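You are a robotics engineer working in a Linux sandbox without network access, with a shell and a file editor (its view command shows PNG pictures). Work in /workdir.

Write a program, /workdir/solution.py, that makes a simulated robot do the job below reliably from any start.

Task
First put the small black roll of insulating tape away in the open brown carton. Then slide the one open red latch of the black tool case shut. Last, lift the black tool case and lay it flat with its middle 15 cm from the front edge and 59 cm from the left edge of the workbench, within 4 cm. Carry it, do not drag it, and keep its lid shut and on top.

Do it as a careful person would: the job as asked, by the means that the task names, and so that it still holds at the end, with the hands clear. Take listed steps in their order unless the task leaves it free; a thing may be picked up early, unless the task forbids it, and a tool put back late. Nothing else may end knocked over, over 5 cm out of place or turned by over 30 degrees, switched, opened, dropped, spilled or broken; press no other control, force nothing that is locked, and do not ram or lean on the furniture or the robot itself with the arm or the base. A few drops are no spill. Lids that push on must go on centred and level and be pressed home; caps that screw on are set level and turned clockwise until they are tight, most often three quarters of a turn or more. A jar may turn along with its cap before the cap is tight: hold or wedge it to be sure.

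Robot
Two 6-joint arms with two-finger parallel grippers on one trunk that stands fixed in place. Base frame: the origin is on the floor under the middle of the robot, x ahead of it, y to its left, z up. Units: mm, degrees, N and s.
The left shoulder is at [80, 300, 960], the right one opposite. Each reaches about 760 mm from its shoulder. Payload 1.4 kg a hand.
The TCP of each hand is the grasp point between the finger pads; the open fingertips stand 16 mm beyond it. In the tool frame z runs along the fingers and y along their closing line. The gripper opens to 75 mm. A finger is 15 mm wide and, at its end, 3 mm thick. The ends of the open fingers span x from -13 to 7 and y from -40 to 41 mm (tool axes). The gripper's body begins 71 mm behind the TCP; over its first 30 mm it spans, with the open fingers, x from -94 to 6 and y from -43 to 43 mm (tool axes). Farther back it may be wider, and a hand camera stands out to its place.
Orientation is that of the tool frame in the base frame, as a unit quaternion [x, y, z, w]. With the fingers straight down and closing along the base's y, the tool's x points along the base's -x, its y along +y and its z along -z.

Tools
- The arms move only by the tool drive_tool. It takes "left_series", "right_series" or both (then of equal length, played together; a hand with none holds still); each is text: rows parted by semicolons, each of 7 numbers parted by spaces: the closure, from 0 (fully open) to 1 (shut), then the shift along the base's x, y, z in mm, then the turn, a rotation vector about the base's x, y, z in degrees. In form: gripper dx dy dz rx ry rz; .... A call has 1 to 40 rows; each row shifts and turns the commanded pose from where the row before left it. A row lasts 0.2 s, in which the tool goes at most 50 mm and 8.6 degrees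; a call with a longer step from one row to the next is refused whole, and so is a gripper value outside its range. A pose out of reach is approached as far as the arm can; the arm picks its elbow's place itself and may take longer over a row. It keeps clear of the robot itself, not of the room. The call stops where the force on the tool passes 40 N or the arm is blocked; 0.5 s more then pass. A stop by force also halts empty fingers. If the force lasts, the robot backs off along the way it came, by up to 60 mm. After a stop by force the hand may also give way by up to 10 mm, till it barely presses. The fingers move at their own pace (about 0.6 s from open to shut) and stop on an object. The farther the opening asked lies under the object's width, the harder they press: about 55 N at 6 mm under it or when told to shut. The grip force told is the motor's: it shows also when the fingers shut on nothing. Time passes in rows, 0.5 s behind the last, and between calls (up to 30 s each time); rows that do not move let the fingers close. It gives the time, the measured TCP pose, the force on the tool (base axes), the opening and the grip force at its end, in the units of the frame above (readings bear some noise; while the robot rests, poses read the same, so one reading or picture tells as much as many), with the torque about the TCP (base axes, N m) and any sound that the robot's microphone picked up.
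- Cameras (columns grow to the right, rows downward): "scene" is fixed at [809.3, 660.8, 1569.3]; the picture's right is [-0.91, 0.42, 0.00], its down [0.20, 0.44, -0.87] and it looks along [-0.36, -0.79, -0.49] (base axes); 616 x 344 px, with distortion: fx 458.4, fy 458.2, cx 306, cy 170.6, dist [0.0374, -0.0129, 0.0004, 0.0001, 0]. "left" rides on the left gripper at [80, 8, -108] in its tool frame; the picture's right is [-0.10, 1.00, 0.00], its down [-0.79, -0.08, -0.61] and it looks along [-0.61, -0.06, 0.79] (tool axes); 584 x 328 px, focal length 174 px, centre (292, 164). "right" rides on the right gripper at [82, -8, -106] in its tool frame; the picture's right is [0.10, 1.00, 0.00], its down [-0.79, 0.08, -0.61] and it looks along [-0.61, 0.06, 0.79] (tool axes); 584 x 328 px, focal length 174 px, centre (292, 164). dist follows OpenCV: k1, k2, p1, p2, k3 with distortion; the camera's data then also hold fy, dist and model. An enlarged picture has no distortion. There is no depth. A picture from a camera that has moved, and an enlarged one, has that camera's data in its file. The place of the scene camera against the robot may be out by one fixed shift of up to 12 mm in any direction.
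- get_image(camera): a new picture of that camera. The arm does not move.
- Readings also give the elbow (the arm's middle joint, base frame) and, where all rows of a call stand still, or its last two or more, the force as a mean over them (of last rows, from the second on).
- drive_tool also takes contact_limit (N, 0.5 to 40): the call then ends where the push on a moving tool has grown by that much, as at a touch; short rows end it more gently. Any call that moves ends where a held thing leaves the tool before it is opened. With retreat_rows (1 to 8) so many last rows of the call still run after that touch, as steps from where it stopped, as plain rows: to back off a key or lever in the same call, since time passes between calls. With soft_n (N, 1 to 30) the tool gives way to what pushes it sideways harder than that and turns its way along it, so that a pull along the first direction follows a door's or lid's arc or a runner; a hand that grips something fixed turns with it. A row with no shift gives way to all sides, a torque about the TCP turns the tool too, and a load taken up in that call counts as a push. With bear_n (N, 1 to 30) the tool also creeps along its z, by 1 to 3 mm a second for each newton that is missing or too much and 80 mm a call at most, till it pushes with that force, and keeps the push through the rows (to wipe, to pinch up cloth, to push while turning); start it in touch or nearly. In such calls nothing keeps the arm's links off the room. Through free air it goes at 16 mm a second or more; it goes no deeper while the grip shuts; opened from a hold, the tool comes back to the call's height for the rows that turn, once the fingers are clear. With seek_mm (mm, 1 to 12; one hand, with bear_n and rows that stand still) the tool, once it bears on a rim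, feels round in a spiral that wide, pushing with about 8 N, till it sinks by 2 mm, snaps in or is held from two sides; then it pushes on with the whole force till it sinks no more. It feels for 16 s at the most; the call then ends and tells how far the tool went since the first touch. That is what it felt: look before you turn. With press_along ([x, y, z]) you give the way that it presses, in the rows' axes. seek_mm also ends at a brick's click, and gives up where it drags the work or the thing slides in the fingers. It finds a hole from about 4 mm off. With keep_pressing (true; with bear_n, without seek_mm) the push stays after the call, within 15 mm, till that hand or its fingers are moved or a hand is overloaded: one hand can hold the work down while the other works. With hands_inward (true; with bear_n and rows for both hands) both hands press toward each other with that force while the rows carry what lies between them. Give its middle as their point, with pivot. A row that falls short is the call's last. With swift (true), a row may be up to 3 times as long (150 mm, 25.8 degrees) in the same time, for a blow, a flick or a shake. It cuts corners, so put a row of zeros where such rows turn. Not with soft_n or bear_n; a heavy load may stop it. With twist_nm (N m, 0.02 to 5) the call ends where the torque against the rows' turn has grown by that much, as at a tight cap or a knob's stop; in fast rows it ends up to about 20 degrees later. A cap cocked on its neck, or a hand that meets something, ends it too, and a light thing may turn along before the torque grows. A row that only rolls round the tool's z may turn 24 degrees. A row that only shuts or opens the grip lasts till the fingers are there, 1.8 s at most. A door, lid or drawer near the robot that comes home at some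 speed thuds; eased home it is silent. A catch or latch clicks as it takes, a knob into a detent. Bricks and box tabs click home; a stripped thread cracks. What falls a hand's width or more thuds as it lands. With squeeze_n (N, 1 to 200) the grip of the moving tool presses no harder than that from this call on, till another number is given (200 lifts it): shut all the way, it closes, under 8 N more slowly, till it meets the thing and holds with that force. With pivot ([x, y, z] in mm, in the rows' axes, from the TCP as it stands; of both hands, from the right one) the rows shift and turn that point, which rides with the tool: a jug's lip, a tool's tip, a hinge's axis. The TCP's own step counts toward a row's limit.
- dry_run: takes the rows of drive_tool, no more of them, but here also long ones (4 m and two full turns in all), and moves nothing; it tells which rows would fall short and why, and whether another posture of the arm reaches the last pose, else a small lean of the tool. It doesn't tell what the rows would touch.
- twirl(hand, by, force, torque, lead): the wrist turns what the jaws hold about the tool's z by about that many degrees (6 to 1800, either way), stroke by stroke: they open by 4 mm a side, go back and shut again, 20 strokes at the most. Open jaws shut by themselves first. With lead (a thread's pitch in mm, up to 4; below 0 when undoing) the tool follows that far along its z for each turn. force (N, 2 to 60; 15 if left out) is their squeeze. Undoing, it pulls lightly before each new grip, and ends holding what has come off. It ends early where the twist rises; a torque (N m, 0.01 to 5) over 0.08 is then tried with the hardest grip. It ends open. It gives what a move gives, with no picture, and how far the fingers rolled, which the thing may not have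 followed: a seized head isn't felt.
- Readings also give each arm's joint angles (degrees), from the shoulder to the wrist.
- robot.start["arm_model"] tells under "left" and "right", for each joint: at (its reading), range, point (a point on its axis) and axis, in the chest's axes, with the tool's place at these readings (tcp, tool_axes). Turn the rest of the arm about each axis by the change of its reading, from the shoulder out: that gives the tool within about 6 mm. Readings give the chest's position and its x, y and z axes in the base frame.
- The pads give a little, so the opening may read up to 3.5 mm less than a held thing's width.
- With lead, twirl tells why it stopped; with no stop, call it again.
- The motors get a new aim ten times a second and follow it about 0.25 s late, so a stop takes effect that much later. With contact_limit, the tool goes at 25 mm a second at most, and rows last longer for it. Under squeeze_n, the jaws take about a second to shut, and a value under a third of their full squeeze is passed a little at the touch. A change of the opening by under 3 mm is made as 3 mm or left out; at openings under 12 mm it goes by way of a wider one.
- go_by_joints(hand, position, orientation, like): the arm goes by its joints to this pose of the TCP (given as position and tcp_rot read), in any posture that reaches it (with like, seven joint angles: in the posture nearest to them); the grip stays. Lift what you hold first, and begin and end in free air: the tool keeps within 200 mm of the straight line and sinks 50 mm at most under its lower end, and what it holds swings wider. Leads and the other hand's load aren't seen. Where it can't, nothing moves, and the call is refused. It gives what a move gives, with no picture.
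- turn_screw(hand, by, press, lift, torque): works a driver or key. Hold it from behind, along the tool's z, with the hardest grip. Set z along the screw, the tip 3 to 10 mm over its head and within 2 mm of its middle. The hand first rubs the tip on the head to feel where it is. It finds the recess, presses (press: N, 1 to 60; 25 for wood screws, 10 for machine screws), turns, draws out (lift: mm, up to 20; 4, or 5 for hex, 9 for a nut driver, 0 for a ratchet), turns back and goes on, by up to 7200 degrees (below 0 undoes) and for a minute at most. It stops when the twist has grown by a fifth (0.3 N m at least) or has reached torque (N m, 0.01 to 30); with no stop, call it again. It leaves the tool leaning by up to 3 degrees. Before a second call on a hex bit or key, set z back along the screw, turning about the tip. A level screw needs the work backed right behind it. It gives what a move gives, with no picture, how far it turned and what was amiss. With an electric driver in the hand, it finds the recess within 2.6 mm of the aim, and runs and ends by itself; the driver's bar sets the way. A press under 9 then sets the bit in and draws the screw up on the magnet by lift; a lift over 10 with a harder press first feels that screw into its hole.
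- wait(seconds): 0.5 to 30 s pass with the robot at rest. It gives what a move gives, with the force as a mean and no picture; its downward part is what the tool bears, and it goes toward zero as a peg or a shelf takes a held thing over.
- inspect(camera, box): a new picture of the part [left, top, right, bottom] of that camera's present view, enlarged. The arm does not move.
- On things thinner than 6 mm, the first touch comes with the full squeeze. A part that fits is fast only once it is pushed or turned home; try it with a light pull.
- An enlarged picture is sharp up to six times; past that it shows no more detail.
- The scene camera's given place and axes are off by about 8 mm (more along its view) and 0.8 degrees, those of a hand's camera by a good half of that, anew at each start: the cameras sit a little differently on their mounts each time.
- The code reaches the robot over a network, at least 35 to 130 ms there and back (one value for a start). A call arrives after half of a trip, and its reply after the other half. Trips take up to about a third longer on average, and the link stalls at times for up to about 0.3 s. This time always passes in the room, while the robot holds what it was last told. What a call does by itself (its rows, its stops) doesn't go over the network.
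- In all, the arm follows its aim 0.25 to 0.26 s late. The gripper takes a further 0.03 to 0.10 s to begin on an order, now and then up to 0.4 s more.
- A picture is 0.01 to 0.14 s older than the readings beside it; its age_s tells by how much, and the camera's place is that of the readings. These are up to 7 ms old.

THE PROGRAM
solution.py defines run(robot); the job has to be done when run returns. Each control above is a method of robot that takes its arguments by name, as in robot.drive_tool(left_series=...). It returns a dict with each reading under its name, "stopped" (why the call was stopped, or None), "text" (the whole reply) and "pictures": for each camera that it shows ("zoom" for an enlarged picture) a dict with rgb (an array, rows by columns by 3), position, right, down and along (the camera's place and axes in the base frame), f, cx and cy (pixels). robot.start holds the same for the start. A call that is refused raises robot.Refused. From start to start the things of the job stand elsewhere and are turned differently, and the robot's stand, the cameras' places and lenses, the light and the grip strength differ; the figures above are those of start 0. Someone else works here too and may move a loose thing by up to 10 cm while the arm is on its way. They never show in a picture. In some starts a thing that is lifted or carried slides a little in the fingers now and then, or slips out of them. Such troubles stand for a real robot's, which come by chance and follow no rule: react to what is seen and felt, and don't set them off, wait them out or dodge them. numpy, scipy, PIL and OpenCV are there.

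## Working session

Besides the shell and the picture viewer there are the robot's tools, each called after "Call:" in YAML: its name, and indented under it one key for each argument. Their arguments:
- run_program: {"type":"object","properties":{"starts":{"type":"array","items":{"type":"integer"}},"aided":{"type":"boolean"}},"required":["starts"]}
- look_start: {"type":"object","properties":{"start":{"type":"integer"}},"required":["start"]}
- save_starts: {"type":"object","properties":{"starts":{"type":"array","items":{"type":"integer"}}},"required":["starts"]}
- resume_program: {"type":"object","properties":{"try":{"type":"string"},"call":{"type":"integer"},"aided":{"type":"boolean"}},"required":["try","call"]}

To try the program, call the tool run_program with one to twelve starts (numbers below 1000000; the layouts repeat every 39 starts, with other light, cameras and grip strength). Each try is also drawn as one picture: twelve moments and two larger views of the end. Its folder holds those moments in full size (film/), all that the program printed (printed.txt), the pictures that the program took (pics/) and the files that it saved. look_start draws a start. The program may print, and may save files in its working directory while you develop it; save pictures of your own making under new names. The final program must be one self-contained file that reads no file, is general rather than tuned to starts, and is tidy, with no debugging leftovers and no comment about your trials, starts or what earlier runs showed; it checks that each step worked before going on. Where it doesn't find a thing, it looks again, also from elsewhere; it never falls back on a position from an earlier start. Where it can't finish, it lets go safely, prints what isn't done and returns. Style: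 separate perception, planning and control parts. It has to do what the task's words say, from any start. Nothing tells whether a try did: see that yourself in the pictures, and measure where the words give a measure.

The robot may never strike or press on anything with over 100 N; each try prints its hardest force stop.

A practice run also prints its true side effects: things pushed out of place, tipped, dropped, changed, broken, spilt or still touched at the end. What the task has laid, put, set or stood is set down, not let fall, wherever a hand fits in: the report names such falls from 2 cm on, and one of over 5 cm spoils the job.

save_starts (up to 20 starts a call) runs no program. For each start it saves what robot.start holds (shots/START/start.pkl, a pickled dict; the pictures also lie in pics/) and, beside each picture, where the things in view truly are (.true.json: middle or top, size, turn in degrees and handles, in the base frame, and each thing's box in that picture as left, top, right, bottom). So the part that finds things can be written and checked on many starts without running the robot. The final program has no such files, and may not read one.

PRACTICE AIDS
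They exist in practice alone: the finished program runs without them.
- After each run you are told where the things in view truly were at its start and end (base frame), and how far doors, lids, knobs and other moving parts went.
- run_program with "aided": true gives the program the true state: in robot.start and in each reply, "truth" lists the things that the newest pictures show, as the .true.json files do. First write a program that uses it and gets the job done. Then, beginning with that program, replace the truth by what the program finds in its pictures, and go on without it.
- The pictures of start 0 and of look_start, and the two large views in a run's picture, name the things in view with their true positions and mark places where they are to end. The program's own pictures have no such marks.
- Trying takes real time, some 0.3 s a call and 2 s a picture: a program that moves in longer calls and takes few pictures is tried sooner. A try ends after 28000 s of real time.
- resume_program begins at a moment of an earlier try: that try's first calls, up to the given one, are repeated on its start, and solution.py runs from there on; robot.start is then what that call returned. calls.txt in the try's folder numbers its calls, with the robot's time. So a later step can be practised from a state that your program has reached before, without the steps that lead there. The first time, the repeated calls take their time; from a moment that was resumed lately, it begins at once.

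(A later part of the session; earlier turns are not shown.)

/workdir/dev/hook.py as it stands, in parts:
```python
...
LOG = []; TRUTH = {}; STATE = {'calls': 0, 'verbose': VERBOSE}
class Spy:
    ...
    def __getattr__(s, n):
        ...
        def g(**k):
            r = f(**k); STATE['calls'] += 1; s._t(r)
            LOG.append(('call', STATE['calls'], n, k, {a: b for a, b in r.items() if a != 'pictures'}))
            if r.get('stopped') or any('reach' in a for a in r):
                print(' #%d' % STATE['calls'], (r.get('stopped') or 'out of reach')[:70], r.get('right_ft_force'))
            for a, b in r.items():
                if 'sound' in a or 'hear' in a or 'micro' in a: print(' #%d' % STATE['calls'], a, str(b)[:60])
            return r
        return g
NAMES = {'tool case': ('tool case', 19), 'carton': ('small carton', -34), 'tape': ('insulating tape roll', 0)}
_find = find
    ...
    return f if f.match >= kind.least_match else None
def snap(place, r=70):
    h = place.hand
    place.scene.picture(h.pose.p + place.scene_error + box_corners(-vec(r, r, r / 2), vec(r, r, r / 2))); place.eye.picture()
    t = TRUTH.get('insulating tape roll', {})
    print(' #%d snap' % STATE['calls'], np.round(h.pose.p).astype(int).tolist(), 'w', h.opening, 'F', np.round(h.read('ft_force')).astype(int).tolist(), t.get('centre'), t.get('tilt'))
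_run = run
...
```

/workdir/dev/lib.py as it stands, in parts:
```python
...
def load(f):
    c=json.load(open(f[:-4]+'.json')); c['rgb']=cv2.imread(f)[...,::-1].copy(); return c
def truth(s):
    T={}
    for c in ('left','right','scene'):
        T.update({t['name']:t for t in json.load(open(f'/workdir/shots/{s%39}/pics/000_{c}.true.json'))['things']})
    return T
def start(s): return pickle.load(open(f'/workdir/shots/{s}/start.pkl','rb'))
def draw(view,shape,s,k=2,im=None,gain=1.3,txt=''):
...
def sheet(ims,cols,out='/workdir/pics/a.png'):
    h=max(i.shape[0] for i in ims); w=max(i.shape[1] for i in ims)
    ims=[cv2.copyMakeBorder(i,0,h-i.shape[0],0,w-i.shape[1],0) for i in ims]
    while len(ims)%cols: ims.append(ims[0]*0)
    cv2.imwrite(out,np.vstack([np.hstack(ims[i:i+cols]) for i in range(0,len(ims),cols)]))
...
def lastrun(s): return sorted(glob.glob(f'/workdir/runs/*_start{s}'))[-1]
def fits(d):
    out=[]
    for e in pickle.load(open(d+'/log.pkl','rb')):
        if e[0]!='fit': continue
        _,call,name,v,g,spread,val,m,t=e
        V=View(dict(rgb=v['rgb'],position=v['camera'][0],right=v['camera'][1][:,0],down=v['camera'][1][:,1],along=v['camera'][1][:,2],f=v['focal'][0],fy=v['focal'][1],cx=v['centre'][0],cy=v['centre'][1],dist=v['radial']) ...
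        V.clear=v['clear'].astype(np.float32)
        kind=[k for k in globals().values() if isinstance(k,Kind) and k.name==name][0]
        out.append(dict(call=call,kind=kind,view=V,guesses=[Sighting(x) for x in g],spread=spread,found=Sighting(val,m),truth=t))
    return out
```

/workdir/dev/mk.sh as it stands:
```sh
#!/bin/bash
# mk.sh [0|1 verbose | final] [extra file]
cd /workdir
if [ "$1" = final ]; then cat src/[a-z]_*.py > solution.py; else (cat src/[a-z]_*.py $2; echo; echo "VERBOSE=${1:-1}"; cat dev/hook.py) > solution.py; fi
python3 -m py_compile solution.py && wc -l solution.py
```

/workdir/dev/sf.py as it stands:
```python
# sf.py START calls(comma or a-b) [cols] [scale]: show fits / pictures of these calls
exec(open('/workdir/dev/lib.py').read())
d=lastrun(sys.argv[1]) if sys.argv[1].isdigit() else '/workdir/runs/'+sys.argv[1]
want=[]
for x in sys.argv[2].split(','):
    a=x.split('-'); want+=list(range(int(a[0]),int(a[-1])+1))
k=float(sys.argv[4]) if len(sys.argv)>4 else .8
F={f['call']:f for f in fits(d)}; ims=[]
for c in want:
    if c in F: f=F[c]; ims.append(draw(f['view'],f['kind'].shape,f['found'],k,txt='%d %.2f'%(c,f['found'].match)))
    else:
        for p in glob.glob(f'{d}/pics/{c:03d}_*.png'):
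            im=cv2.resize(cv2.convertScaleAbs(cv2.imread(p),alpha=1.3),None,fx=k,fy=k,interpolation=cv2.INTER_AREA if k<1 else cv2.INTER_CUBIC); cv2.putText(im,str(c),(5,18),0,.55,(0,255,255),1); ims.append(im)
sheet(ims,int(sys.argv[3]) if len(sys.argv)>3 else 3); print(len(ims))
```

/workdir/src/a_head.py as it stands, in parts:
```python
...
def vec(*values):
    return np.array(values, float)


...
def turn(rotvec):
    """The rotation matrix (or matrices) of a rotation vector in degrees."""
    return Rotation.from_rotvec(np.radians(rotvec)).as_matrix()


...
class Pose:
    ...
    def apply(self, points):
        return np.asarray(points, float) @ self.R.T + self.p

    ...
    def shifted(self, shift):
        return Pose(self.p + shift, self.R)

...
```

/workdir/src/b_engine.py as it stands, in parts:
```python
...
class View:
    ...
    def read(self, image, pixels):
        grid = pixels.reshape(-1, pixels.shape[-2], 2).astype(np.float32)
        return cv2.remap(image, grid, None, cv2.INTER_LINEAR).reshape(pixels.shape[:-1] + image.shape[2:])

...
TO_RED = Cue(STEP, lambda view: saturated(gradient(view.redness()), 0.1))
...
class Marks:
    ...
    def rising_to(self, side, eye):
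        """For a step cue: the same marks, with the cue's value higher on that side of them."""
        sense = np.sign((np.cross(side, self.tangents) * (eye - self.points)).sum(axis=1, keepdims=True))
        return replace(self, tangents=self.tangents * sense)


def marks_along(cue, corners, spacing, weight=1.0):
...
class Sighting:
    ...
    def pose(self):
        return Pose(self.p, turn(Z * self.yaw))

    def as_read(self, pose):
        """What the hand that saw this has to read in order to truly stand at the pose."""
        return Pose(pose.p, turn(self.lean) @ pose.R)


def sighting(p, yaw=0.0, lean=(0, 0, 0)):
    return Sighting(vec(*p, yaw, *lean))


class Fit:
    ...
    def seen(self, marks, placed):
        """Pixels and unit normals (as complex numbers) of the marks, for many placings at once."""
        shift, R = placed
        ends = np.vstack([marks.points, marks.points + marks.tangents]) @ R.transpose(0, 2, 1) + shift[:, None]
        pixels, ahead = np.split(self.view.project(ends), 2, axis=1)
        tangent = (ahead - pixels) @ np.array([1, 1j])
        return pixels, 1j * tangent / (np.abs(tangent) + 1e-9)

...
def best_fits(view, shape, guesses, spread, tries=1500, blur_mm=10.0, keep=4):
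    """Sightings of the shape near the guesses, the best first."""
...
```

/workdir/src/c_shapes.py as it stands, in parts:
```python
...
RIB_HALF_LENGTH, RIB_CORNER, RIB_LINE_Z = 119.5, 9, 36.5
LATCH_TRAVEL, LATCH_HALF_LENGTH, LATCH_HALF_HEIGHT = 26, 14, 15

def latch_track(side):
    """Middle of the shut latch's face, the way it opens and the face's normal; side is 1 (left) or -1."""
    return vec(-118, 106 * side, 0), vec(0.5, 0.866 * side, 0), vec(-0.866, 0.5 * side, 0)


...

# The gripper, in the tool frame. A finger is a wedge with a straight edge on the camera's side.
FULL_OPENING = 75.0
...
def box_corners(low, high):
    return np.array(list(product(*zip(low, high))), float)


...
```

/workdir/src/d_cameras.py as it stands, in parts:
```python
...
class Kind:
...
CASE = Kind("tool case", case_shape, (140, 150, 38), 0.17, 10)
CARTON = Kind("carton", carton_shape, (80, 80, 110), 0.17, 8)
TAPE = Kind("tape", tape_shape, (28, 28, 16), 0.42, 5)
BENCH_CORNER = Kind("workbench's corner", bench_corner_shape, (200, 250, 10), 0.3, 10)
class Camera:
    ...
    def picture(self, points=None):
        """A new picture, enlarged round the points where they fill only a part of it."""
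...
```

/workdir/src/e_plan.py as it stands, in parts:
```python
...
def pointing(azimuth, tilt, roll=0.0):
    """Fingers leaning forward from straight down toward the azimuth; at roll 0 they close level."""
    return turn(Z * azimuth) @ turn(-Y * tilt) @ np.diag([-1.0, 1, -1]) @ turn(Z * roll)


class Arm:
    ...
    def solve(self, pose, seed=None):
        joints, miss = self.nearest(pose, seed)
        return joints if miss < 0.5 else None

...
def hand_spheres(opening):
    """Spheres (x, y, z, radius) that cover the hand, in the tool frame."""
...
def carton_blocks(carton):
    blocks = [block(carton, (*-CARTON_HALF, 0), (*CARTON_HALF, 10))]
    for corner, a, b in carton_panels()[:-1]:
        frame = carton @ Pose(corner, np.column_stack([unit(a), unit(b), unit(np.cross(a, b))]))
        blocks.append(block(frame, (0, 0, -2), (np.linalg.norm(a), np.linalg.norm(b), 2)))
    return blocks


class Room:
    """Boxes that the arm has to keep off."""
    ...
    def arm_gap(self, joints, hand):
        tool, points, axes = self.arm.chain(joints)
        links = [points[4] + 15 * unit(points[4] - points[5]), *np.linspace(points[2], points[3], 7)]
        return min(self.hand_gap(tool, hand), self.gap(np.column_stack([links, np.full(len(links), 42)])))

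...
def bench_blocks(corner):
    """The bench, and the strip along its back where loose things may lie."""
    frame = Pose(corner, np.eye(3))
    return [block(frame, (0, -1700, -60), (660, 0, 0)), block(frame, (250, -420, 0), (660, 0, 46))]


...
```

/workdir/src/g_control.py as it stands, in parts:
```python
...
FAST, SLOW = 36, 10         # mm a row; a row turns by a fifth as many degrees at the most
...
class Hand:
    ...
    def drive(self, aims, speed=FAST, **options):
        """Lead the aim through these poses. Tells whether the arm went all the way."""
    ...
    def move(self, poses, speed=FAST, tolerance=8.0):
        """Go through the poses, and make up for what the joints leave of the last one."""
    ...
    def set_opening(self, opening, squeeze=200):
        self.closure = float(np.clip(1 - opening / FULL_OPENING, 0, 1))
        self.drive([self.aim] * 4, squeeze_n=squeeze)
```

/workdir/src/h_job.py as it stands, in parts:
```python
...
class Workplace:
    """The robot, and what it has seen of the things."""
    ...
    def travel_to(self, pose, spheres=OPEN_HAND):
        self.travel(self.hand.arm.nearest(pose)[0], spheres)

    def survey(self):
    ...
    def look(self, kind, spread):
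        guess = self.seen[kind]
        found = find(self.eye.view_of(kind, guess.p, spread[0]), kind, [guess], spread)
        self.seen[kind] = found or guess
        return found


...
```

Call:
run_program:
  starts: [39]
  aided: true

```text
start 39: the program ran to its end; ended at 110 s after 82 calls; force stops 0; side effects: none; picture: runs/017_start39/film.png
truly, at the start (base frame, mm): insulating tape roll middle [670.0, -420.0, 984.0], turned -90.0 degrees; small carton middle [441.0, 16.0, 934.0], turned -178.0 degrees; left case latch middle [561.0, -258.0, 938.0], slid to 26.0 (shut 0.0, open 26.0); tool case middle [663.0, -385.0, 919.0], turned -90.0 degrees; workbench top top [680.0, -660.0, 900.0], turned -90.0 degrees; cable scrap middle [622.0, 471.0, 904.0], turned -50.0 degrees; side carton flap middle [394.0, 15.0, 986.0], turned to 0.0 degrees (shut -130.0, open 80.0); back carton flap middle [443.0, -48.0, 1001.0], turned to -0.0 degrees (shut -100.0, open 104.0); right case latch middle [548.0, -489.0, 938.0], slid to 0.0 (shut 0.0, open 26.0); cable scrap middle [683.0, 490.0, 904.0], turned -90.0 degrees; tool case lid middle [665.0, -385.0, 962.0], turned to -0.0 degrees (shut 0.0, open 175.0); wired control panel middle [696.0, -83.0, 922.0], turned -90.0 degrees; flux pen middle [641.0, -601.0, 910.0], turned 138.0 degrees
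truly, at the end (base frame, mm): insulating tape roll middle [445.0, 34.0, 932.0], turned -81.0 degrees; small carton middle [441.0, 16.0, 934.0], turned -178.0 degrees; left case latch middle [561.0, -258.0, 938.0], slid to 26.0 (shut 0.0, open 26.0); tool case middle [663.0, -385.0, 919.0], turned -90.0 degrees; side carton flap middle [394.0, 15.0, 986.0], turned to 0.0 degrees (shut -130.0, open 80.0); back carton flap middle [443.0, -48.0, 1001.0], turned to -0.0 degrees (shut -100.0, open 104.0); wired control panel middle [696.0, -83.0, 922.0], turned -90.0 degrees; cable scrap middle [622.0, 471.0, 904.0], turned -50.0 degrees; lamp swivel middle [828.0, 49.0, 1002.0], turned to -0.0 degrees (shut -100.0, open 5.0); cable scrap middle [683.0, 490.0, 904.0], turned -90.0 degrees; lamp lower arm middle [830.0, -117.0, 1137.0], turned to -0.0 degrees (shut -3.0, open 45.0)
truly, parts that move: left case latch slides from 0 (shut) to 26 (open) mm: 26 at the start, 26 to 26 on the way, 26 at the end; side carton flap turns from -130 (shut) to 80 (open) degrees: 0 at the start, 0 to 0 on the way, 0 at the end; back carton flap turns from -100 (shut) to 104 (open) degrees: -0 at the start, -0 to -0 on the way, -0 at the end; right case latch slides from 0 (shut) to 26 (open) mm: 0 at the start, 0 to 0 on the way, 0 at the end; tool case lid turns from 0 (shut) to 175 (open) degrees: -0 at the start, -0 to -0 on the way, -0 at the end; lamp upper arm turns from -30 (shut) to 50 (open) degrees: -0 at the start, -0 to -0 on the way, -0 at the end; drill trigger slides from 0 (shut) to 8 (open) mm: -0 at the start, -0 to -0 on the way, -0 at the end; right battery release tab slides from 0 (shut) to 3 (open) mm: -0 at the start, -0 to -0 on the way, -0 at the end
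 #6 tool c m0.35 [0, -11, 0] y0 [-0.2, 0.0, 0.0]
 #7 tool c m0.42 [1, -8, 0] y0 [-0.2, 0.2, 0.0]
 #7 carton m0.46 [-7, -2, 1] y182 [-0.2, -0.0, -0.0]
 #10 carton m0.41 [4, -4, -4] y181 [1.2, 3.2, -0.2]
 #12 tool c m0.28 [7, -3, -5] y-0 [2.5, 1.9, -0.3]
 #13 tape m0.55 [12, -3, -7] y0 [2.5, 1.9, -0.3]
 #16 tape m0.39 [5, -1, -6] y0 [2.3, 0.8, -0.2]
 #18 tape m0.32 [5, -1, -5] y0 [2.3, 0.8, -0.3]
 #24 snap [678, -422, 987] w 74.9 F [-1, 0, 1] [670.0, -420.0, 984.0] 0
 #29 snap [653, -417, 1021] w 46.6 F [13, -2, 4] [644.0, -415.0, 1016.0] 1
 #34 snap [430, -366, 968] w 46.6 F [-4, 0, 0] [421.0, -367.0, 966.0] 4
 #37 snap [431, -366, 911] w 46.6 F [-4, 0, 2] [422.0, -367.0, 910.0] 4
Stowing(side=-1, values=array([16. ,  6.4,  2.2,  0.7, -0.5,  2.9,  7. ])) 15.140973326662511
 #42 tape m0.49 [2, 1, -5] y-0 [2.1, -0.1, -0.2]
 #45 tape m0.48 [3, 1, -5] y-0 [2.0, -0.1, -0.3]
 #47 tape m0.44 [4, 1, -4] y0 [1.9, -0.0, -0.3]
 #51 snap [418, -382, 918] w 29.8 F [0, 0, 2] [421.0, -367.0, 908.0] 0
 #54 snap [419, -381, 916] w 12.7 F [-2, 0, 1] [424.0, -366.0, 908.0] 1
 #58 snap [419, -382, 957] w 12.7 F [1, -1, -1] [424.0, -366.0, 948.0] 1
 #64 carton m0.30 [1, -4, 0] y180 [1.4, 3.0, -0.6]
Stowing(side=-1, values=array([16. ,  4.7,  1.7,  0.5, -1.1,  2.2,  4. ])) 15.000670040380532
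 #67 carton m0.34 [1, -3, 0] y180 [0.2, 2.9, -0.6]
Stowing(side=-1, values=array([16. ,  3.9,  3.1,  0.6, -1.1,  1.7,  4.3])) 15.878130606103607
 #71 carton m0.31 [1, -3, 1] y180 [0.2, 2.8, -0.5]
Stowing(side=-1, values=array([16. ,  3.2,  2.5, -0.3, -1.8,  1.2,  4. ])) 15.248261878961708
 #75 snap [442, 10, 950] w 12.0 F [-10, -8, -4] [445.0, 32.0, 942.0] 8
 #78 snap [443, 10, 951] w 23.0 F [0, 0, 1] [445.0, 34.0, 932.0] 0
 #82 snap [436, 7, 1041] w 23.0 F [-2, 0, -3] [445.0, 34.0, 932.0] 0
```

```bash
cd /workdir; python3 dev/sf.py 39 16,18,24,42,47,51,58,64,71,74,75,82 3 0.85
```

```text
7
```

View /workdir/pics/a.png

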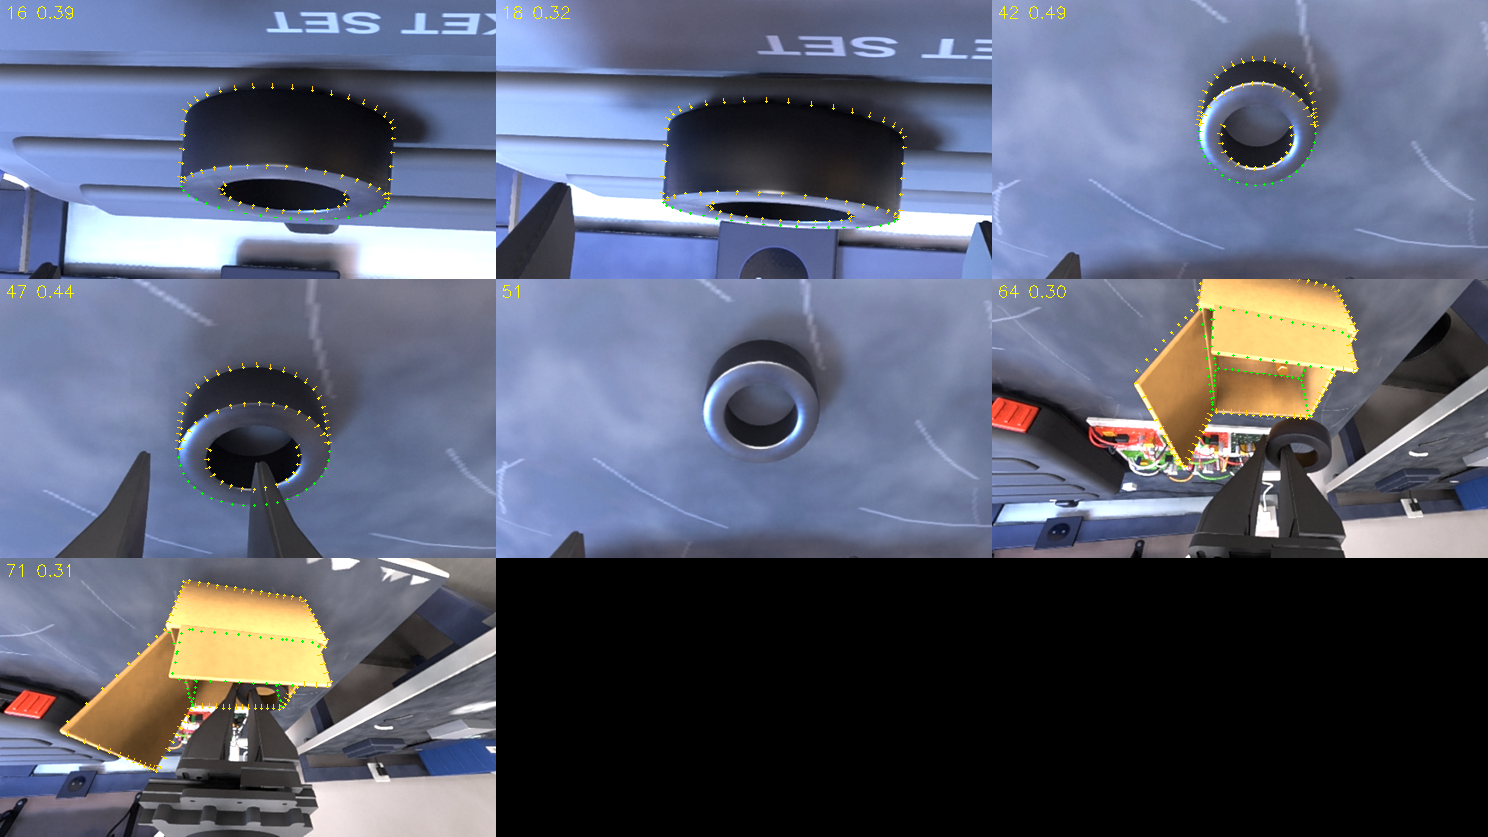

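```bash
cd /workdir/dev; cat > t21.py <<'E'
exec(open('lib.py').read())
arm=Arm(start(0),'right'); hand=hand_spheres(0); O=[]
mid,w,n=latch_track(1)
for s in range(39):
    T=truth(s); k=T['small carton']; carton=Pose(vec(*k['centre'][:2],900),turn(Z*k['yaw'])); c=vec(*T['tool case']['centre'])+19*Z
    room=Room(arm,carton_blocks(carton)+bench_blocks(vec(c[0]-313,c[1]+585,900))[1:]); r2=Room(arm,bench_blocks(vec(c[0]-313,c[1]+585,900))[:1])
    res=[]
    for fam in ([(d,t,0) for d in (0,15,25) for t in (46,54)],[(d,t,r) for d in (0,15,30) for t in (20,30,40) for r in (90,75,105)],[(d,t,r) for d in (0,15,30) for t in (20,30,40) for r in (-90,-75,-105)]):
        best=(-99,)
        for d,t,r in fam:
            R=pointing(-30+d,t,r); g=99
            for a,b in ((40+20,15),(40+20,0),(10,0)):
                P=Pose(c+mid+a*w+b*n-16*R[:,2],R); q=arm.solve(P)
                g=-99 if q is None else min(g,room.arm_gap(q,hand),r2.arm_gap(q,hand)+10)
                if g<-90: break
            best=max(best,(round(g),d,t,r))
        res.append(best)
    O.append(f'{s} {np.int_(carton.p-c)[:2].tolist()} '+' '.join(str(b[0]) if b[0]>25 or b[0]<-90 else str(b) for b in res).replace(', ',','))
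print(' | '.join(O)); print(pointing(-30,0,90)[:,0])
E
python3 t21.py; head -60 ../runs/017_start39/calls.txt | cut -c1-70 | tail -8; tail -1 ../runs/017_start39/calls.txt | cut -c1-100; ls ../runs/017_start39/pics | tail -4
```

```text
0 [-222, 401] (21,25,54,0) (22,30,40,90) (22,30,40,-90) | 1 [-130, 332] (21,25,54,0) (22,30,40,90) (22,30,40,-90) | 2 [-143, 266] (18,25,46,0) (22,30,40,90) (0,30,20,-75) | 3 [-154, 415] (21,25,54,0) (22,30,40,90) (22,30,40,-90) | 4 [-201, 278] (10,25,46,0) (21,30,40,105) (18,15,20,-75) | 5 [-172, 355] (21,25,54,0) (22,30,40,90) (22,30,40,-90) | 6 [-247, 365] (21,25,54,0) (22,30,40,90) (22,30,40,-90) | 7 [-247, 243] (-16,0,54,0) (22,30,30,90) (20,30,20,-75) | 8 [-143, 383] (21,25,54,0) (22,30,40,90) (22,30,40,-90) | 9 [-183, 343] (21,25,54,0) (22,30,40,90) (22,30,30,-90) | 10 [-151, 370] (21,25,54,0) (22,30,40,90) (22,30,40,-90) | 11 [-214, 413] (21,25,54,0) (22,30,40,90) (22,30,40,-90) | 12 [-216, 321] (21,25,54,0) (22,30,40,90) (22,30,30,-90) | 13 [-253, 385] (21,25,54,0) (22,30,40,90) (22,30,40,-90) | 14 [-144, 307] (21,25,54,0) (21,30,40,105) (9,30,20,-75) | 15 [-228, 388] (21,25,54,0) (22,30,40,90) (22,30,40,-90) | 16 [-174, 360] (21,25,54,0) (22,30,40,90) (22,30,40,-90) | 17 [-155, 353] (21,25,54,0) (22,30,40,90) (22,30,40,-90) | 18 [-252, 358] (21,25,54,0) (22,30,40,90) (22,30,40,-90) | 19 [-192, 229] (-9,25,54,0) (0,30,40,90) (-8,30,40,-75) | 20 [-187, 259] (1,25,46,0) (21,30,30,105) (-2,30,20,-75) | 21 [-266, 269] (18,25,46,0) (21,30,30,105) (21,30,30,-75) | 22 [-158, 269] (21,25,46,0) (21,30,30,105) (16,15,20,-75) | 23 [-189, 316] (21,25,54,0) (22,30,40,90) (22,30,30,-90) | 24 [-209, 395] (21,25,54,0) (22,30,40,90) (22,30,40,-90) | 25 [-180, 341] (21,25,54,0) (22,15,30,75) (21,30,30,-75) | 26 [-186, 392] (21,25,54,0) (22,30,40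,90) (22,30,40,-90) | 27 [-169, 423] (21,25,54,0) (22,30,40,90) (22,30,40,-90) | 28 [-237, 235] (-9,15,46,0) (22,30,30,90) (5,15,30,-90) | 29 [-264, 308] (21,25,54,0) (22,30,30,90) (22,30,30,-90) | 30 [-228, 366] (21,25,54,0) (22,30,40,90) (22,30,40,-90) | 31 [-154, 326] (21,25,54,0) (2,30,20,90) (-3,30,20,-75) | 32 [-269, 237] (-9,25,54,0) (22,30,40,90) (22,30,30,-90) | 33 [-238, 267] (21,25,54,0) (22,30,40,90) (22,30,30,-90) | 34 [-228, 236] (-10,15,54,0) (22,30,40,90) (21,30,30,-75) | 35 [-243, 293] (21,25,54,0) (21,30,20,105) (17,15,20,-75) | 36 [-151, 307] (11,25,54,0) (21,30,20,105) (18,15,20,-75) | 37 [-231, 221] (-7,15,46,0) (11,30,20,75) (6,0,20,-90) | 38 [-239, 403] (21,25,54,0) (22,30,40,90) (22,30,40,-90)
[0.5 0.9 0. ]
53 78.0 s inspect
54 78.1 s get_image
55 79.6 s drive_tool
56 80.6 s drive_tool
57 80.6 s inspect
58 80.7 s get_image
59 89.9 s drive_tool
60 91.2 s drive_tool
82 110.2 s get_image
096_zoom.json
096_zoom.png
097_right.json
097_right.png
```

```bash
cd /workdir; python3 - <<'E'
p='dev/hook.py'; s=open(p).read()
s=s.replace("""            LOG.append(('call', STATE['calls'], n, k, {a: b for a, b in r.items() if a != 'pictures'}))""",
"""            pics = {c: dict(p, rgb=cv2.imencode('.png', np.asarray(p['rgb']))[1]) for c, p in r.get('pictures', {}).items()}
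            LOG.append(('call', STATE['calls'], n, k, dict(r, pictures=pics)))""")
s=s.replace("NAMES = {","NAMES = {'latch': ('left case latch', 0), ")
s=s.replace("""    t = TRUTH.get('insulating tape roll', {})
""","""    t = TRUTH.get(name, {})
""").replace("def snap(place, r=70):","def snap(place, name='insulating tape roll', r=70):").replace("t.get('centre'), t.get('tilt'))","t.get('centre'), t.get('tilt', t.get('now')), (TRUTH['tool case']['centre'], TRUTH['tool case']['yaw']) if 'latch' in name else '')")
open(p,'w').write(s)
p='dev/sf.py'; s=open(p).read()
s=s.replace("""        for p in glob.glob(f'{d}/pics/{c:03d}_*.png'):
            im=cv2.resize(cv2.convertScaleAbs(cv2.imread(p),alpha=1.3)""","""        for p in C.get(c,{}).get('pictures',{}).values():
            im=cv2.resize(cv2.convertScaleAbs(cv2.imdecode(p['rgb'],1)[...,::-1].copy(),alpha=1.3)""").replace("ims=[]","ims=[]; C=calls(d)")
open(p,'w').write(s)
open('dev/lib.py','a').write('''def calls(d): return {e[1]:dict(e[4],_n=e[2],_k=e[3]) for e in pickle.load(open(d+'/log.pkl','rb')) if e[0]=='call'}
''')
p='src/c_shapes.py'; s=open(p).read()
s=s.replace('''# The gripper, in the tool frame.''','''def latch_shape(side):
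    """The outline of a latch's face: origin at its middle, axes as the case's."""
    def shape(eye):
        _, way, normal = latch_track(side)
        corners = [a * LATCH_HALF_LENGTH * way + b * LATCH_HALF_HEIGHT * Z
                   for a, b in ((1, 1), (1, -1), (-1, -1), (-1, 1), (1, 1))]
        outline = marks_along(TO_RED, corners, 2.5)
        return [outline.rising_to(-outline.points, eye)]
    return shape


# The gripper, in the tool frame.''')
open(p,'w').write(s)
p='src/d_cameras.py'; s=open(p).read()
s=s.replace('TAPE = Kind("tape", tape_shape, (28, 28, 16), 0.42, 5)','''TAPE = Kind("tape", tape_shape, (45, 45, 25), 0.3, 5)
LATCHES = {side: Kind("latch", latch_shape(side), (25, 25, 25), 0.25, 5) for side in (1, -1)}''')
open(p,'w').write(s)
E
cat > dev/x1.py <<'E'
def run(robot):
    place = Workplace(robot); hand = place.hand
    place.survey(); hand.set_opening(0, 20)
    mid, w, n = latch_track(1); L = LATCHES[1]; N = 'left case latch'
    R = pointing(-25, 48)
    def tip(s, a, b, z=0): return s.as_read(s.pose @ Pose(a * w + b * n + z * Z - 16 * R[:, 2], R))
    case = place.seen[CASE]
    latch = place.seen[L] = sighting(case.pose.apply(mid + 26 * w), case.yaw, case.lean)
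    place.travel_to(tip(latch, 25, 60, 40), hand_spheres(0))
    place.look(CASE, (6, 4, 1, 1.5)); case = place.seen[CASE]
    place.seen[L] = sighting(case.pose.apply(mid + 26 * w), case.yaw, case.lean)
    place.look(L, (6, 4, 0.5, 0.3))
    hand.move([tip(place.seen[L], 26, 18, -6)], SLOW, 2)
    place.look(L, (5, 4, 0.5, 0.3)); latch = place.seen[L]; snap(place, N, 40)
    hand.move([tip(latch, 22, 0, -6)], SLOW, 1.5); snap(place, N, 40)
    hand.drive([hand.aim.shifted(-7 * n)], SLOW); snap(place, N, 40)
    for i in range(5):
        hand.drive([hand.aim.shifted(-9 * w)], 4); snap(place, N, 40)
    hand.move([tip(latch, 0, 40, 20)], SLOW); snap(place, N, 40)
E
dev/mk.sh 1 dev/x1.py
```

```text
1150 solution.py
```

Call:
run_program:
  starts: [39]
  aided: true

```text
start 39: the program ran to its end; ended at 63 s after 50 calls; force stops 0; side effects: none; picture: runs/018_start39/film.png
truly, at the start (base frame, mm): insulating tape roll middle [670.0, -420.0, 984.0], turned -90.0 degrees; small carton middle [441.0, 16.0, 934.0], turned -178.0 degrees; left case latch middle [561.0, -258.0, 938.0], slid to 26.0 (shut 0.0, open 26.0); tool case middle [663.0, -385.0, 919.0], turned -90.0 degrees; workbench top top [680.0, -660.0, 900.0], turned -90.0 degrees; cable scrap middle [622.0, 471.0, 904.0], turned -50.0 degrees; side carton flap middle [394.0, 15.0, 986.0], turned to 0.0 degrees (shut -130.0, open 80.0); back carton flap middle [443.0, -48.0, 1001.0], turned to -0.0 degrees (shut -100.0, open 104.0); right case latch middle [548.0, -489.0, 938.0], slid to 0.0 (shut 0.0, open 26.0); cable scrap middle [683.0, 490.0, 904.0], turned -90.0 degrees; tool case lid middle [665.0, -385.0, 962.0], turned to -0.0 degrees (shut 0.0, open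 175.0); wired control panel middle [696.0, -83.0, 922.0], turned -90.0 degrees; flux pen middle [641.0, -601.0, 910.0], turned 138.0 degrees
truly, at the end (base frame, mm): insulating tape roll middle [667.0, -427.0, 984.0], turned -87.0 degrees; small carton middle [441.0, 16.0, 934.0], turned -178.0 degrees; left case latch middle [538.0, -294.0, 938.0], slid to 0.0 (shut 0.0, open 26.0); tool case middle [658.0, -392.0, 919.0], turned -87.0 degrees; back carton flap middle [443.0, -48.0, 1001.0], turned to -0.0 degrees (shut -100.0, open 104.0); tool case lid middle [660.0, -392.0, 962.0], turned to -0.0 degrees (shut 0.0, open 175.0); wired control panel middle [696.0, -83.0, 922.0], turned -90.0 degrees; brass spacer middle [443.0, 16.0, 914.0], turned -158.0 degrees; right case latch middle [549.0, -502.0, 938.0], slid to 0.0 (shut 0.0, open 26.0); side carton flap middle [394.0, 15.0, 986.0], turned to 0.0 degrees (shut -130.0, open 80.0); cable scrap middle [622.0, 471.0, 904.0], turned -50.0 degrees; lamp lower arm middle [830.0, -117.0, 1137.0], turned to -0.0 degrees (shut -3.0, open 45.0); terminal block middle [900.0, -279.0, 907.0], turned -72.0 degrees; lamp swivel middle [828.0, 49.0, 1002.0], turned to -0.0 degrees (shut -100.0, open 5.0)
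truly, parts that move: left case latch slides from 0 (shut) to 26 (open) mm: 26 at the start, 0 to 26 on the way, 0 at the end; side carton flap turns from -130 (shut) to 80 (open) degrees: 0 at the start, 0 to 0 on the way, 0 at the end; back carton flap turns from -100 (shut) to 104 (open) degrees: -0 at the start, -0 to -0 on the way, -0 at the end; right case latch slides from 0 (shut) to 26 (open) mm: 0 at the start, 0 to 0 on the way, 0 at the end; tool case lid turns from 0 (shut) to 175 (open) degrees: -0 at the start, -0 to -0 on the way, -0 at the end; lamp upper arm turns from -30 (shut) to 50 (open) degrees: -0 at the start, -0 to -0 on the way, -0 at the end; drill trigger slides from 0 (shut) to 8 (open) mm: -0 at the start, -0 to -0 on the way, -0 at the end; lamp lower arm turns from -3 (shut) to 45 (open) degrees: -0 at the start, -0 to -0 on the way, -0 at the end
 #6 tool c m0.35 [0, -11, 0] y0 [-0.2, 0.0, 0.0]
 #7 tool c m0.42 [1, -8, 0] y0 [-0.2, 0.2, 0.0]
 #7 carton m0.46 [-7, -2, 1] y182 [-0.2, -0.0, -0.0]
 #10 carton m0.40 [3, -4, -3] y181 [1.2, 3.1, -0.2]
 #12 tool c m0.27 [8, -3, -5] y-0 [2.6, 2.0, -0.2]
 #15 tool c m0.46 [8, -3, 4] y-0 [1.9, 8.7, -0.0]
 #16 latch m0.22 [-4, 7, 3] y-0 [2.0, 8.6, -0.0]
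 #19 latch m0.20 [-5, 3, -3] y-0 [2.0, 8.6, -0.1]
 #21 snap [552, -223, 947] w 0.0 F [-6, -2, -1] [561.0, -258.0, 938.0] 26.0 ([663.0, -385.0, 919.0], -90.0)
 #27 snap [562, -232, 941] w 0.0 F [-1, 4, 2] [563.0, -258.0, 938.0] 26.0 ([664.0, -385.0, 919.0], -90.0)
 #30 snap [565, -231, 941] w 0.0 F [-15, 2, -4] [565.0, -256.0, 938.0] 26.0 ([665.0, -384.0, 919.0], -91.0)
 #33 snap [565, -232, 941] w 0.0 F [1, 8, 3] [566.0, -256.0, 938.0] 26.0 ([665.0, -384.0, 919.0], -91.0)
 #36 snap [565, -232, 941] w 0.0 F [1, 9, 2] [566.0, -256.0, 938.0] 26.0 ([666.0, -385.0, 919.0], -91.0)
 #39 snap [565, -232, 942] w 0.0 F [2, 9, 2] [566.0, -256.0, 938.0] 26.0 ([666.0, -385.0, 919.0], -91.0)
 #42 snap [564, -234, 942] w 0.0 F [3, 10, 0] [565.0, -257.0, 938.0] 26.0 ([665.0, -385.0, 919.0], -91.0)
 #45 snap [562, -237, 942] w 0.0 F [3, 11, 0] [563.0, -258.0, 938.0] 26.0 ([665.0, -386.0, 919.0], -90.0)
 #46 heard click
 #50 snap [521, -234, 977] w 0.0 F [-4, -1, -2] [538.0, -294.0, 938.0] 0.0 ([658.0, -392.0, 919.0], -87.0)
```

```bash
cd /workdir; python3 dev/sf.py 39 15,16,19,26,27,29,44,45,50 3 0.85
```

```text
Traceback (most recent call last):
  File "/workdir/dev/sf.py", line 8, in <module>
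    F={f['call']:f for f in fits(d)}; ims=[]; C=calls(d)
                            ~~~~^^^
  File "<string>", line 51, in fits
IndexError: list index out of range
```

View /workdir/pics/a.png

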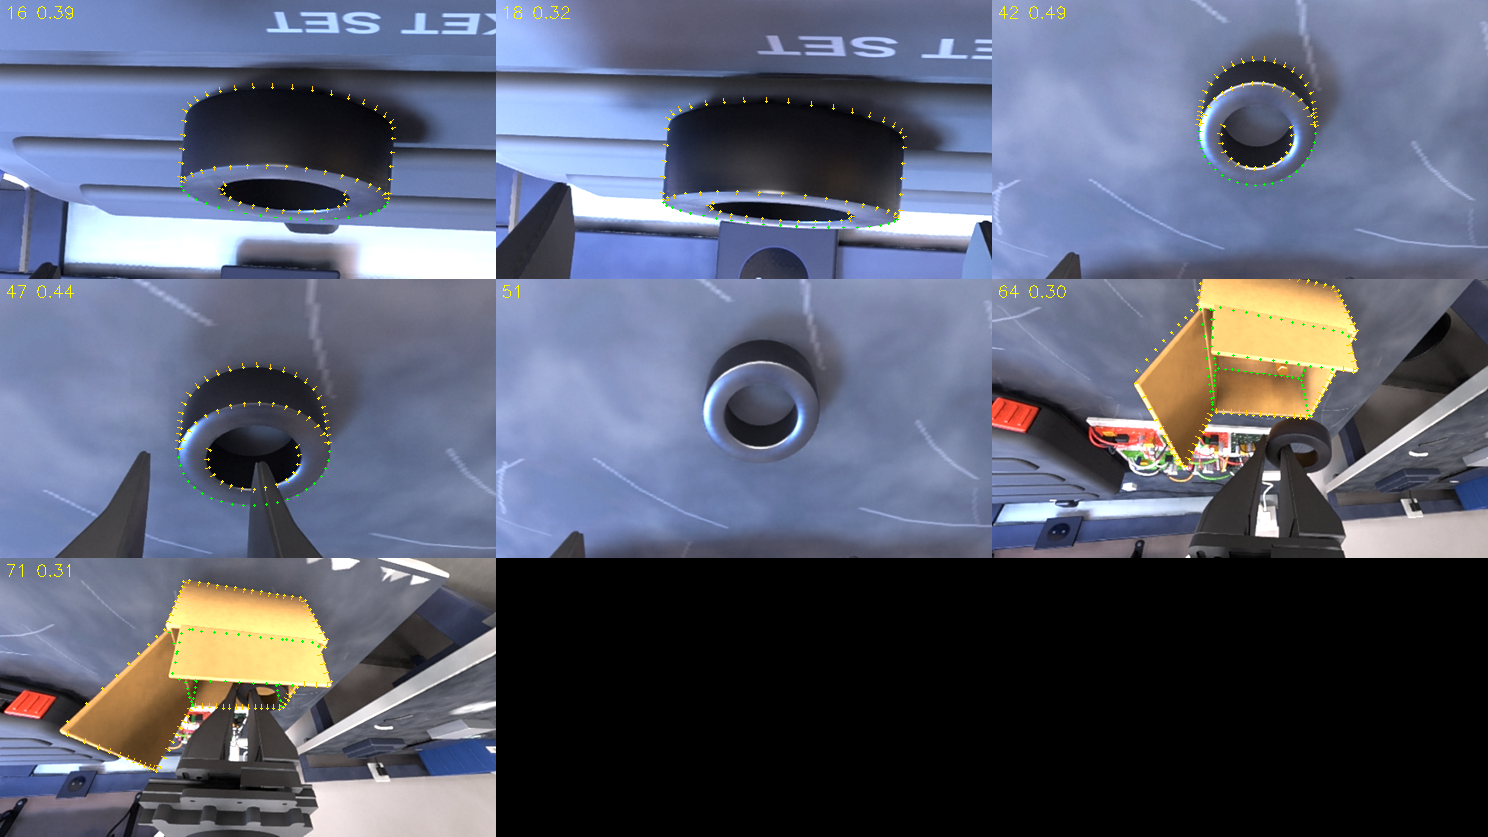

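```bash
cd /workdir; sed -i 's/kind=\[k for k in globals().values() if/kind=[k for k in [*globals().values(),LATCHES[1]] if/' dev/lib.py; python3 dev/sf.py 39 15,16,19,26,27,29,44,45,50 3 0.85
```

```text
9
```

View /workdir/pics/a.png

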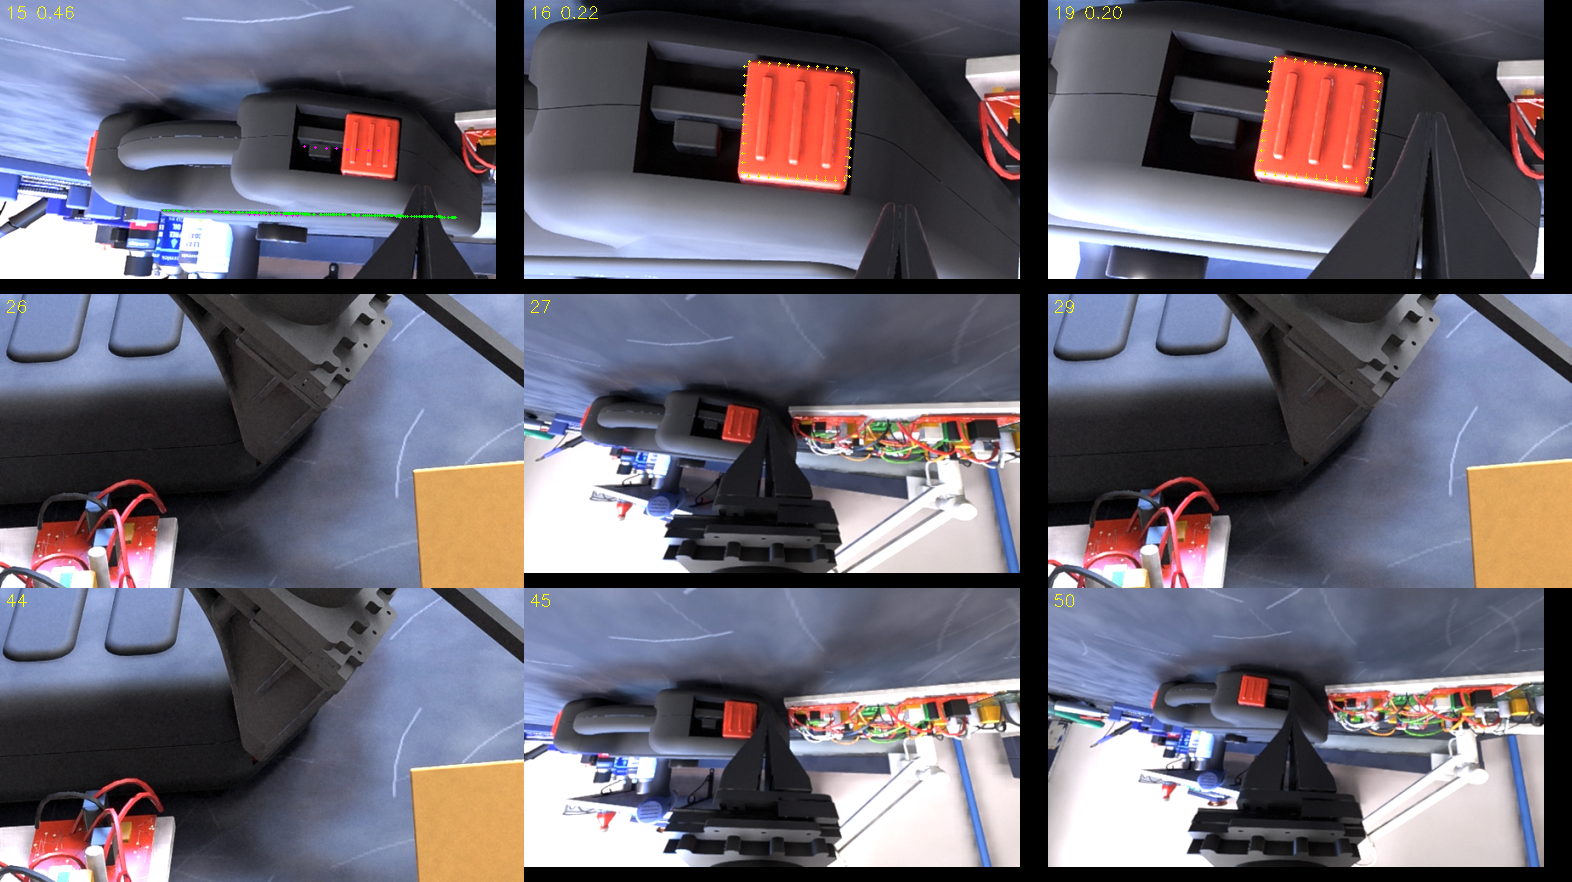

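```bash
cd /workdir; python3 - <<'E'
p='src/c_shapes.py'; s=open(p).read()
a=s.index('def latch_shape(side):'); b=s.index('# The gripper, in the tool frame.')
s=s[:a]+'''def latch_shape(side):
    """The outline of a latch: origin at the middle of its face, axes as the case's."""
    def shape(eye):
        _, way, normal = latch_track(side)
        halves, marks = (LATCH_HALF_LENGTH * way, LATCH_HALF_HEIGHT * Z), []
        for (out, along), sign in product((halves, halves[::-1]), (1, -1)):
            flank_seen = (eye - sign * out) @ (sign * out) > 0
            middle = sign * out - LATCH_PROUD * flank_seen * normal
            marks.append(marks_along(TO_RED, [middle - along, middle + along], 2.5).rising_to(-sign * out, eye))
        return marks
    return shape


'''+s[b:]
s=s.replace('LATCH_TRAVEL, LATCH_HALF_LENGTH, LATCH_HALF_HEIGHT = 26, 14, 15','LATCH_TRAVEL, LATCH_HALF_LENGTH, LATCH_HALF_HEIGHT, LATCH_PROUD = 26, 13, 15, 4')
open(p,'w').write(s)
E
cat > dev/t22.py <<'E'
exec(open('lib.py').read())
F={f['call']:f for f in fits(lastrun(39))}; ims=[]
for hl,hh,pr in ((13,15,4),(13,15,2),(13,15,6),(13,16,4),(12,15,4),(13,14,4)):
    LATCH_HALF_LENGTH,LATCH_HALF_HEIGHT,LATCH_PROUD=hl,hh,pr; o=[]
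    for c in (16,19):
        v=F[c]['view']; f=best_fits(v,LATCHES[1].shape,[sighting((558,-256,938),0,(2.5,2,0))],(8,8,8,.5,1.5,1.5,1.5),3000,5)[0]; o.append((f.values-vec(558,-256.5,938,0,0,0,0),round(f.match,2)))
        if not ims or len(ims)<2: ims.append(draw(v,LATCHES[1].shape,f,1.2))
    print(hl,hh,pr,o)
sheet(ims,2)
E
cd dev; python3 t22.py
```

```text
13 15 4 [(array([-18.6,  12.7,   4.6,   0. ,   2.8,   2.1,  -0.2]), 0.48), (array([-15.1,   9.2,   1.3,   0. ,   2.8,   2. ,  -0.1]), 0.49)]
13 15 2 [(array([-19.3,  13.1,   5.4,   0. ,   3.1,   2.5,  -0.1]), 0.49), (array([-15.4,   9.4,   1.6,   0. ,   3.1,   2.3,   0. ]), 0.48)]
13 15 6 [(array([-17.5,  12.1,   3.8,  -0. ,   2.6,   2. ,  -0.3]), 0.46), (array([-14.7,   8.9,   1. ,   0. ,   2.7,   1.8,   0. ]), 0.5)]
13 16 4 [(array([ 3.4,  1. , -4.4, -0. ,  2.7,  1.9,  0. ]), 0.4), (array([ 1.6, -0.6, -4.7,  0. ,  2.8,  1.9,  0.1]), 0.42)]
12 15 4 [(array([-5.6,  7. , -0.7, -0. ,  2.9,  2.2, -0.1]), 0.39), (array([-7.5,  1.3, -2.5,  0. ,  2.8,  1.8,  0. ]), 0.4)]
13 14 4 [(array([-17.6,  12.2,   2.9,  -0. ,   2.7,   1.8,  -0.3]), 0.5), (array([-14.2,   8.6,  -0.2,   0. ,   2.8,   1.8,  -0.2]), 0.54)]
```

View /workdir/pics/a.png

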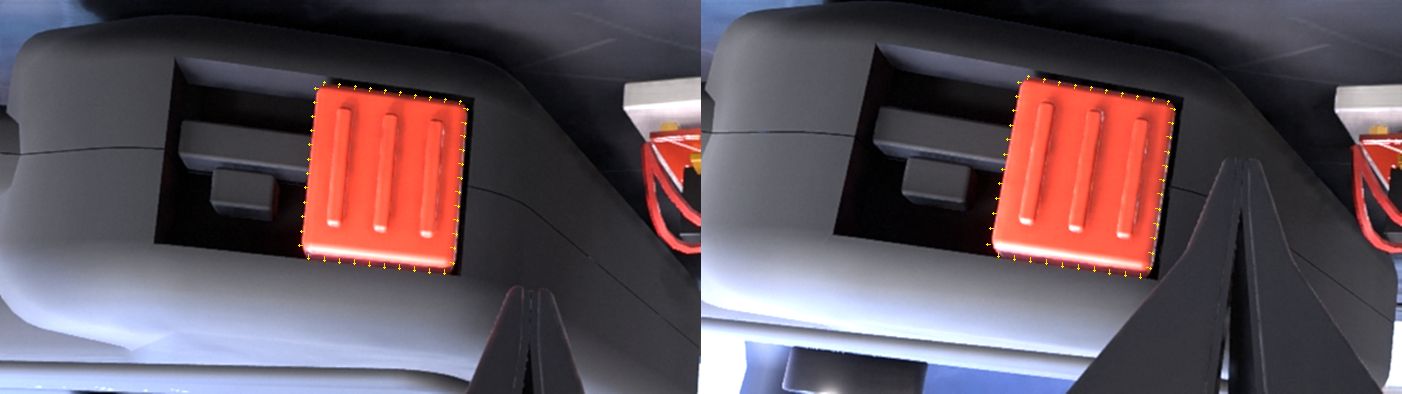

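```bash
cd /workdir; sed -i 's/LATCH_PROUD = 26, 13, 15, 4/LATCH_PROUD = 26, 15, 17, 3/' src/c_shapes.py
cat > dev/x1.py <<'E'
def run(robot):
    place = Workplace(robot); hand = place.hand; STATE['verbose'] = 0
    place.survey(); hand.set_opening(0, 20); STATE['verbose'] = 1
    mid, w, n = latch_track(1); L = LATCHES[1]; N = 'left case latch'
    cy = TRUTH['small carton']['centre'][1]
    R = {16: pointing(-25, 55), 30: pointing(0, 38, 90), -3: pointing(0, 35, -70)}[int(cy)]
    tips = np.array([(x, y, 16) for x in (-5.5, 6.2) for y in (-3, 3)]) @ R.T
    tip0 = tips[np.argmin(tips @ n)]
    def tip(s, a, b, z=0): return s.as_read(s.pose @ Pose(a * w + b * n + z * Z - tip0, R))
    def rep(tag):
        place.scene.picture(hand.pose.p + place.scene_error + box_corners(-vec(50, 50, 20), vec(50, 50, 20)))
        d = hand.pose.apply(R.T @ tip0) - latch.p; o = hand.aim.p - hand.pose.p; F = hand.read('ft_force'); c = TRUTH['tool case']
        print(tag, 'a%.1f b%.1f z%.0f' % (d @ w, d @ n, d[2]), 'lag %.0f %.0f' % (o @ w, o @ n), 'F %.0f %.0f' % (F @ w, F @ n), TRUTH[N]['now'], c['centre'][:2], c['yaw'])
    case = place.seen[CASE]
    latch = place.seen[L] = sighting(case.pose.apply(mid + 26 * w), case.yaw, case.lean)
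    place.travel_to(tip(latch, 5, 50, 25), hand_spheres(0))
    place.look(L, (8, 6, 0.5, 1.5))
    hand.move([tip(place.seen[L], 8, 18, 4)], SLOW, 2)
    place.look(L, (5, 4, 0.5, 0.5)); latch = place.seen[L]
    hand.move([tip(latch, 4, 8)], SLOW, 1.5); rep('near')
    for i in range(4):
        hand.drive([hand.aim.shifted(-4 * n)], SLOW); rep('in')
    place.eye.picture()
    for i in range(4):
        hand.drive([hand.aim.shifted(-13 * w)], 5); rep('slide')
    place.eye.picture()
    hand.drive([hand.pose.shifted(25 * n)], SLOW); rep('off'); place.eye.picture()
E
dev/mk.sh 1 dev/x1.py
```

```text
1160 solution.py
```

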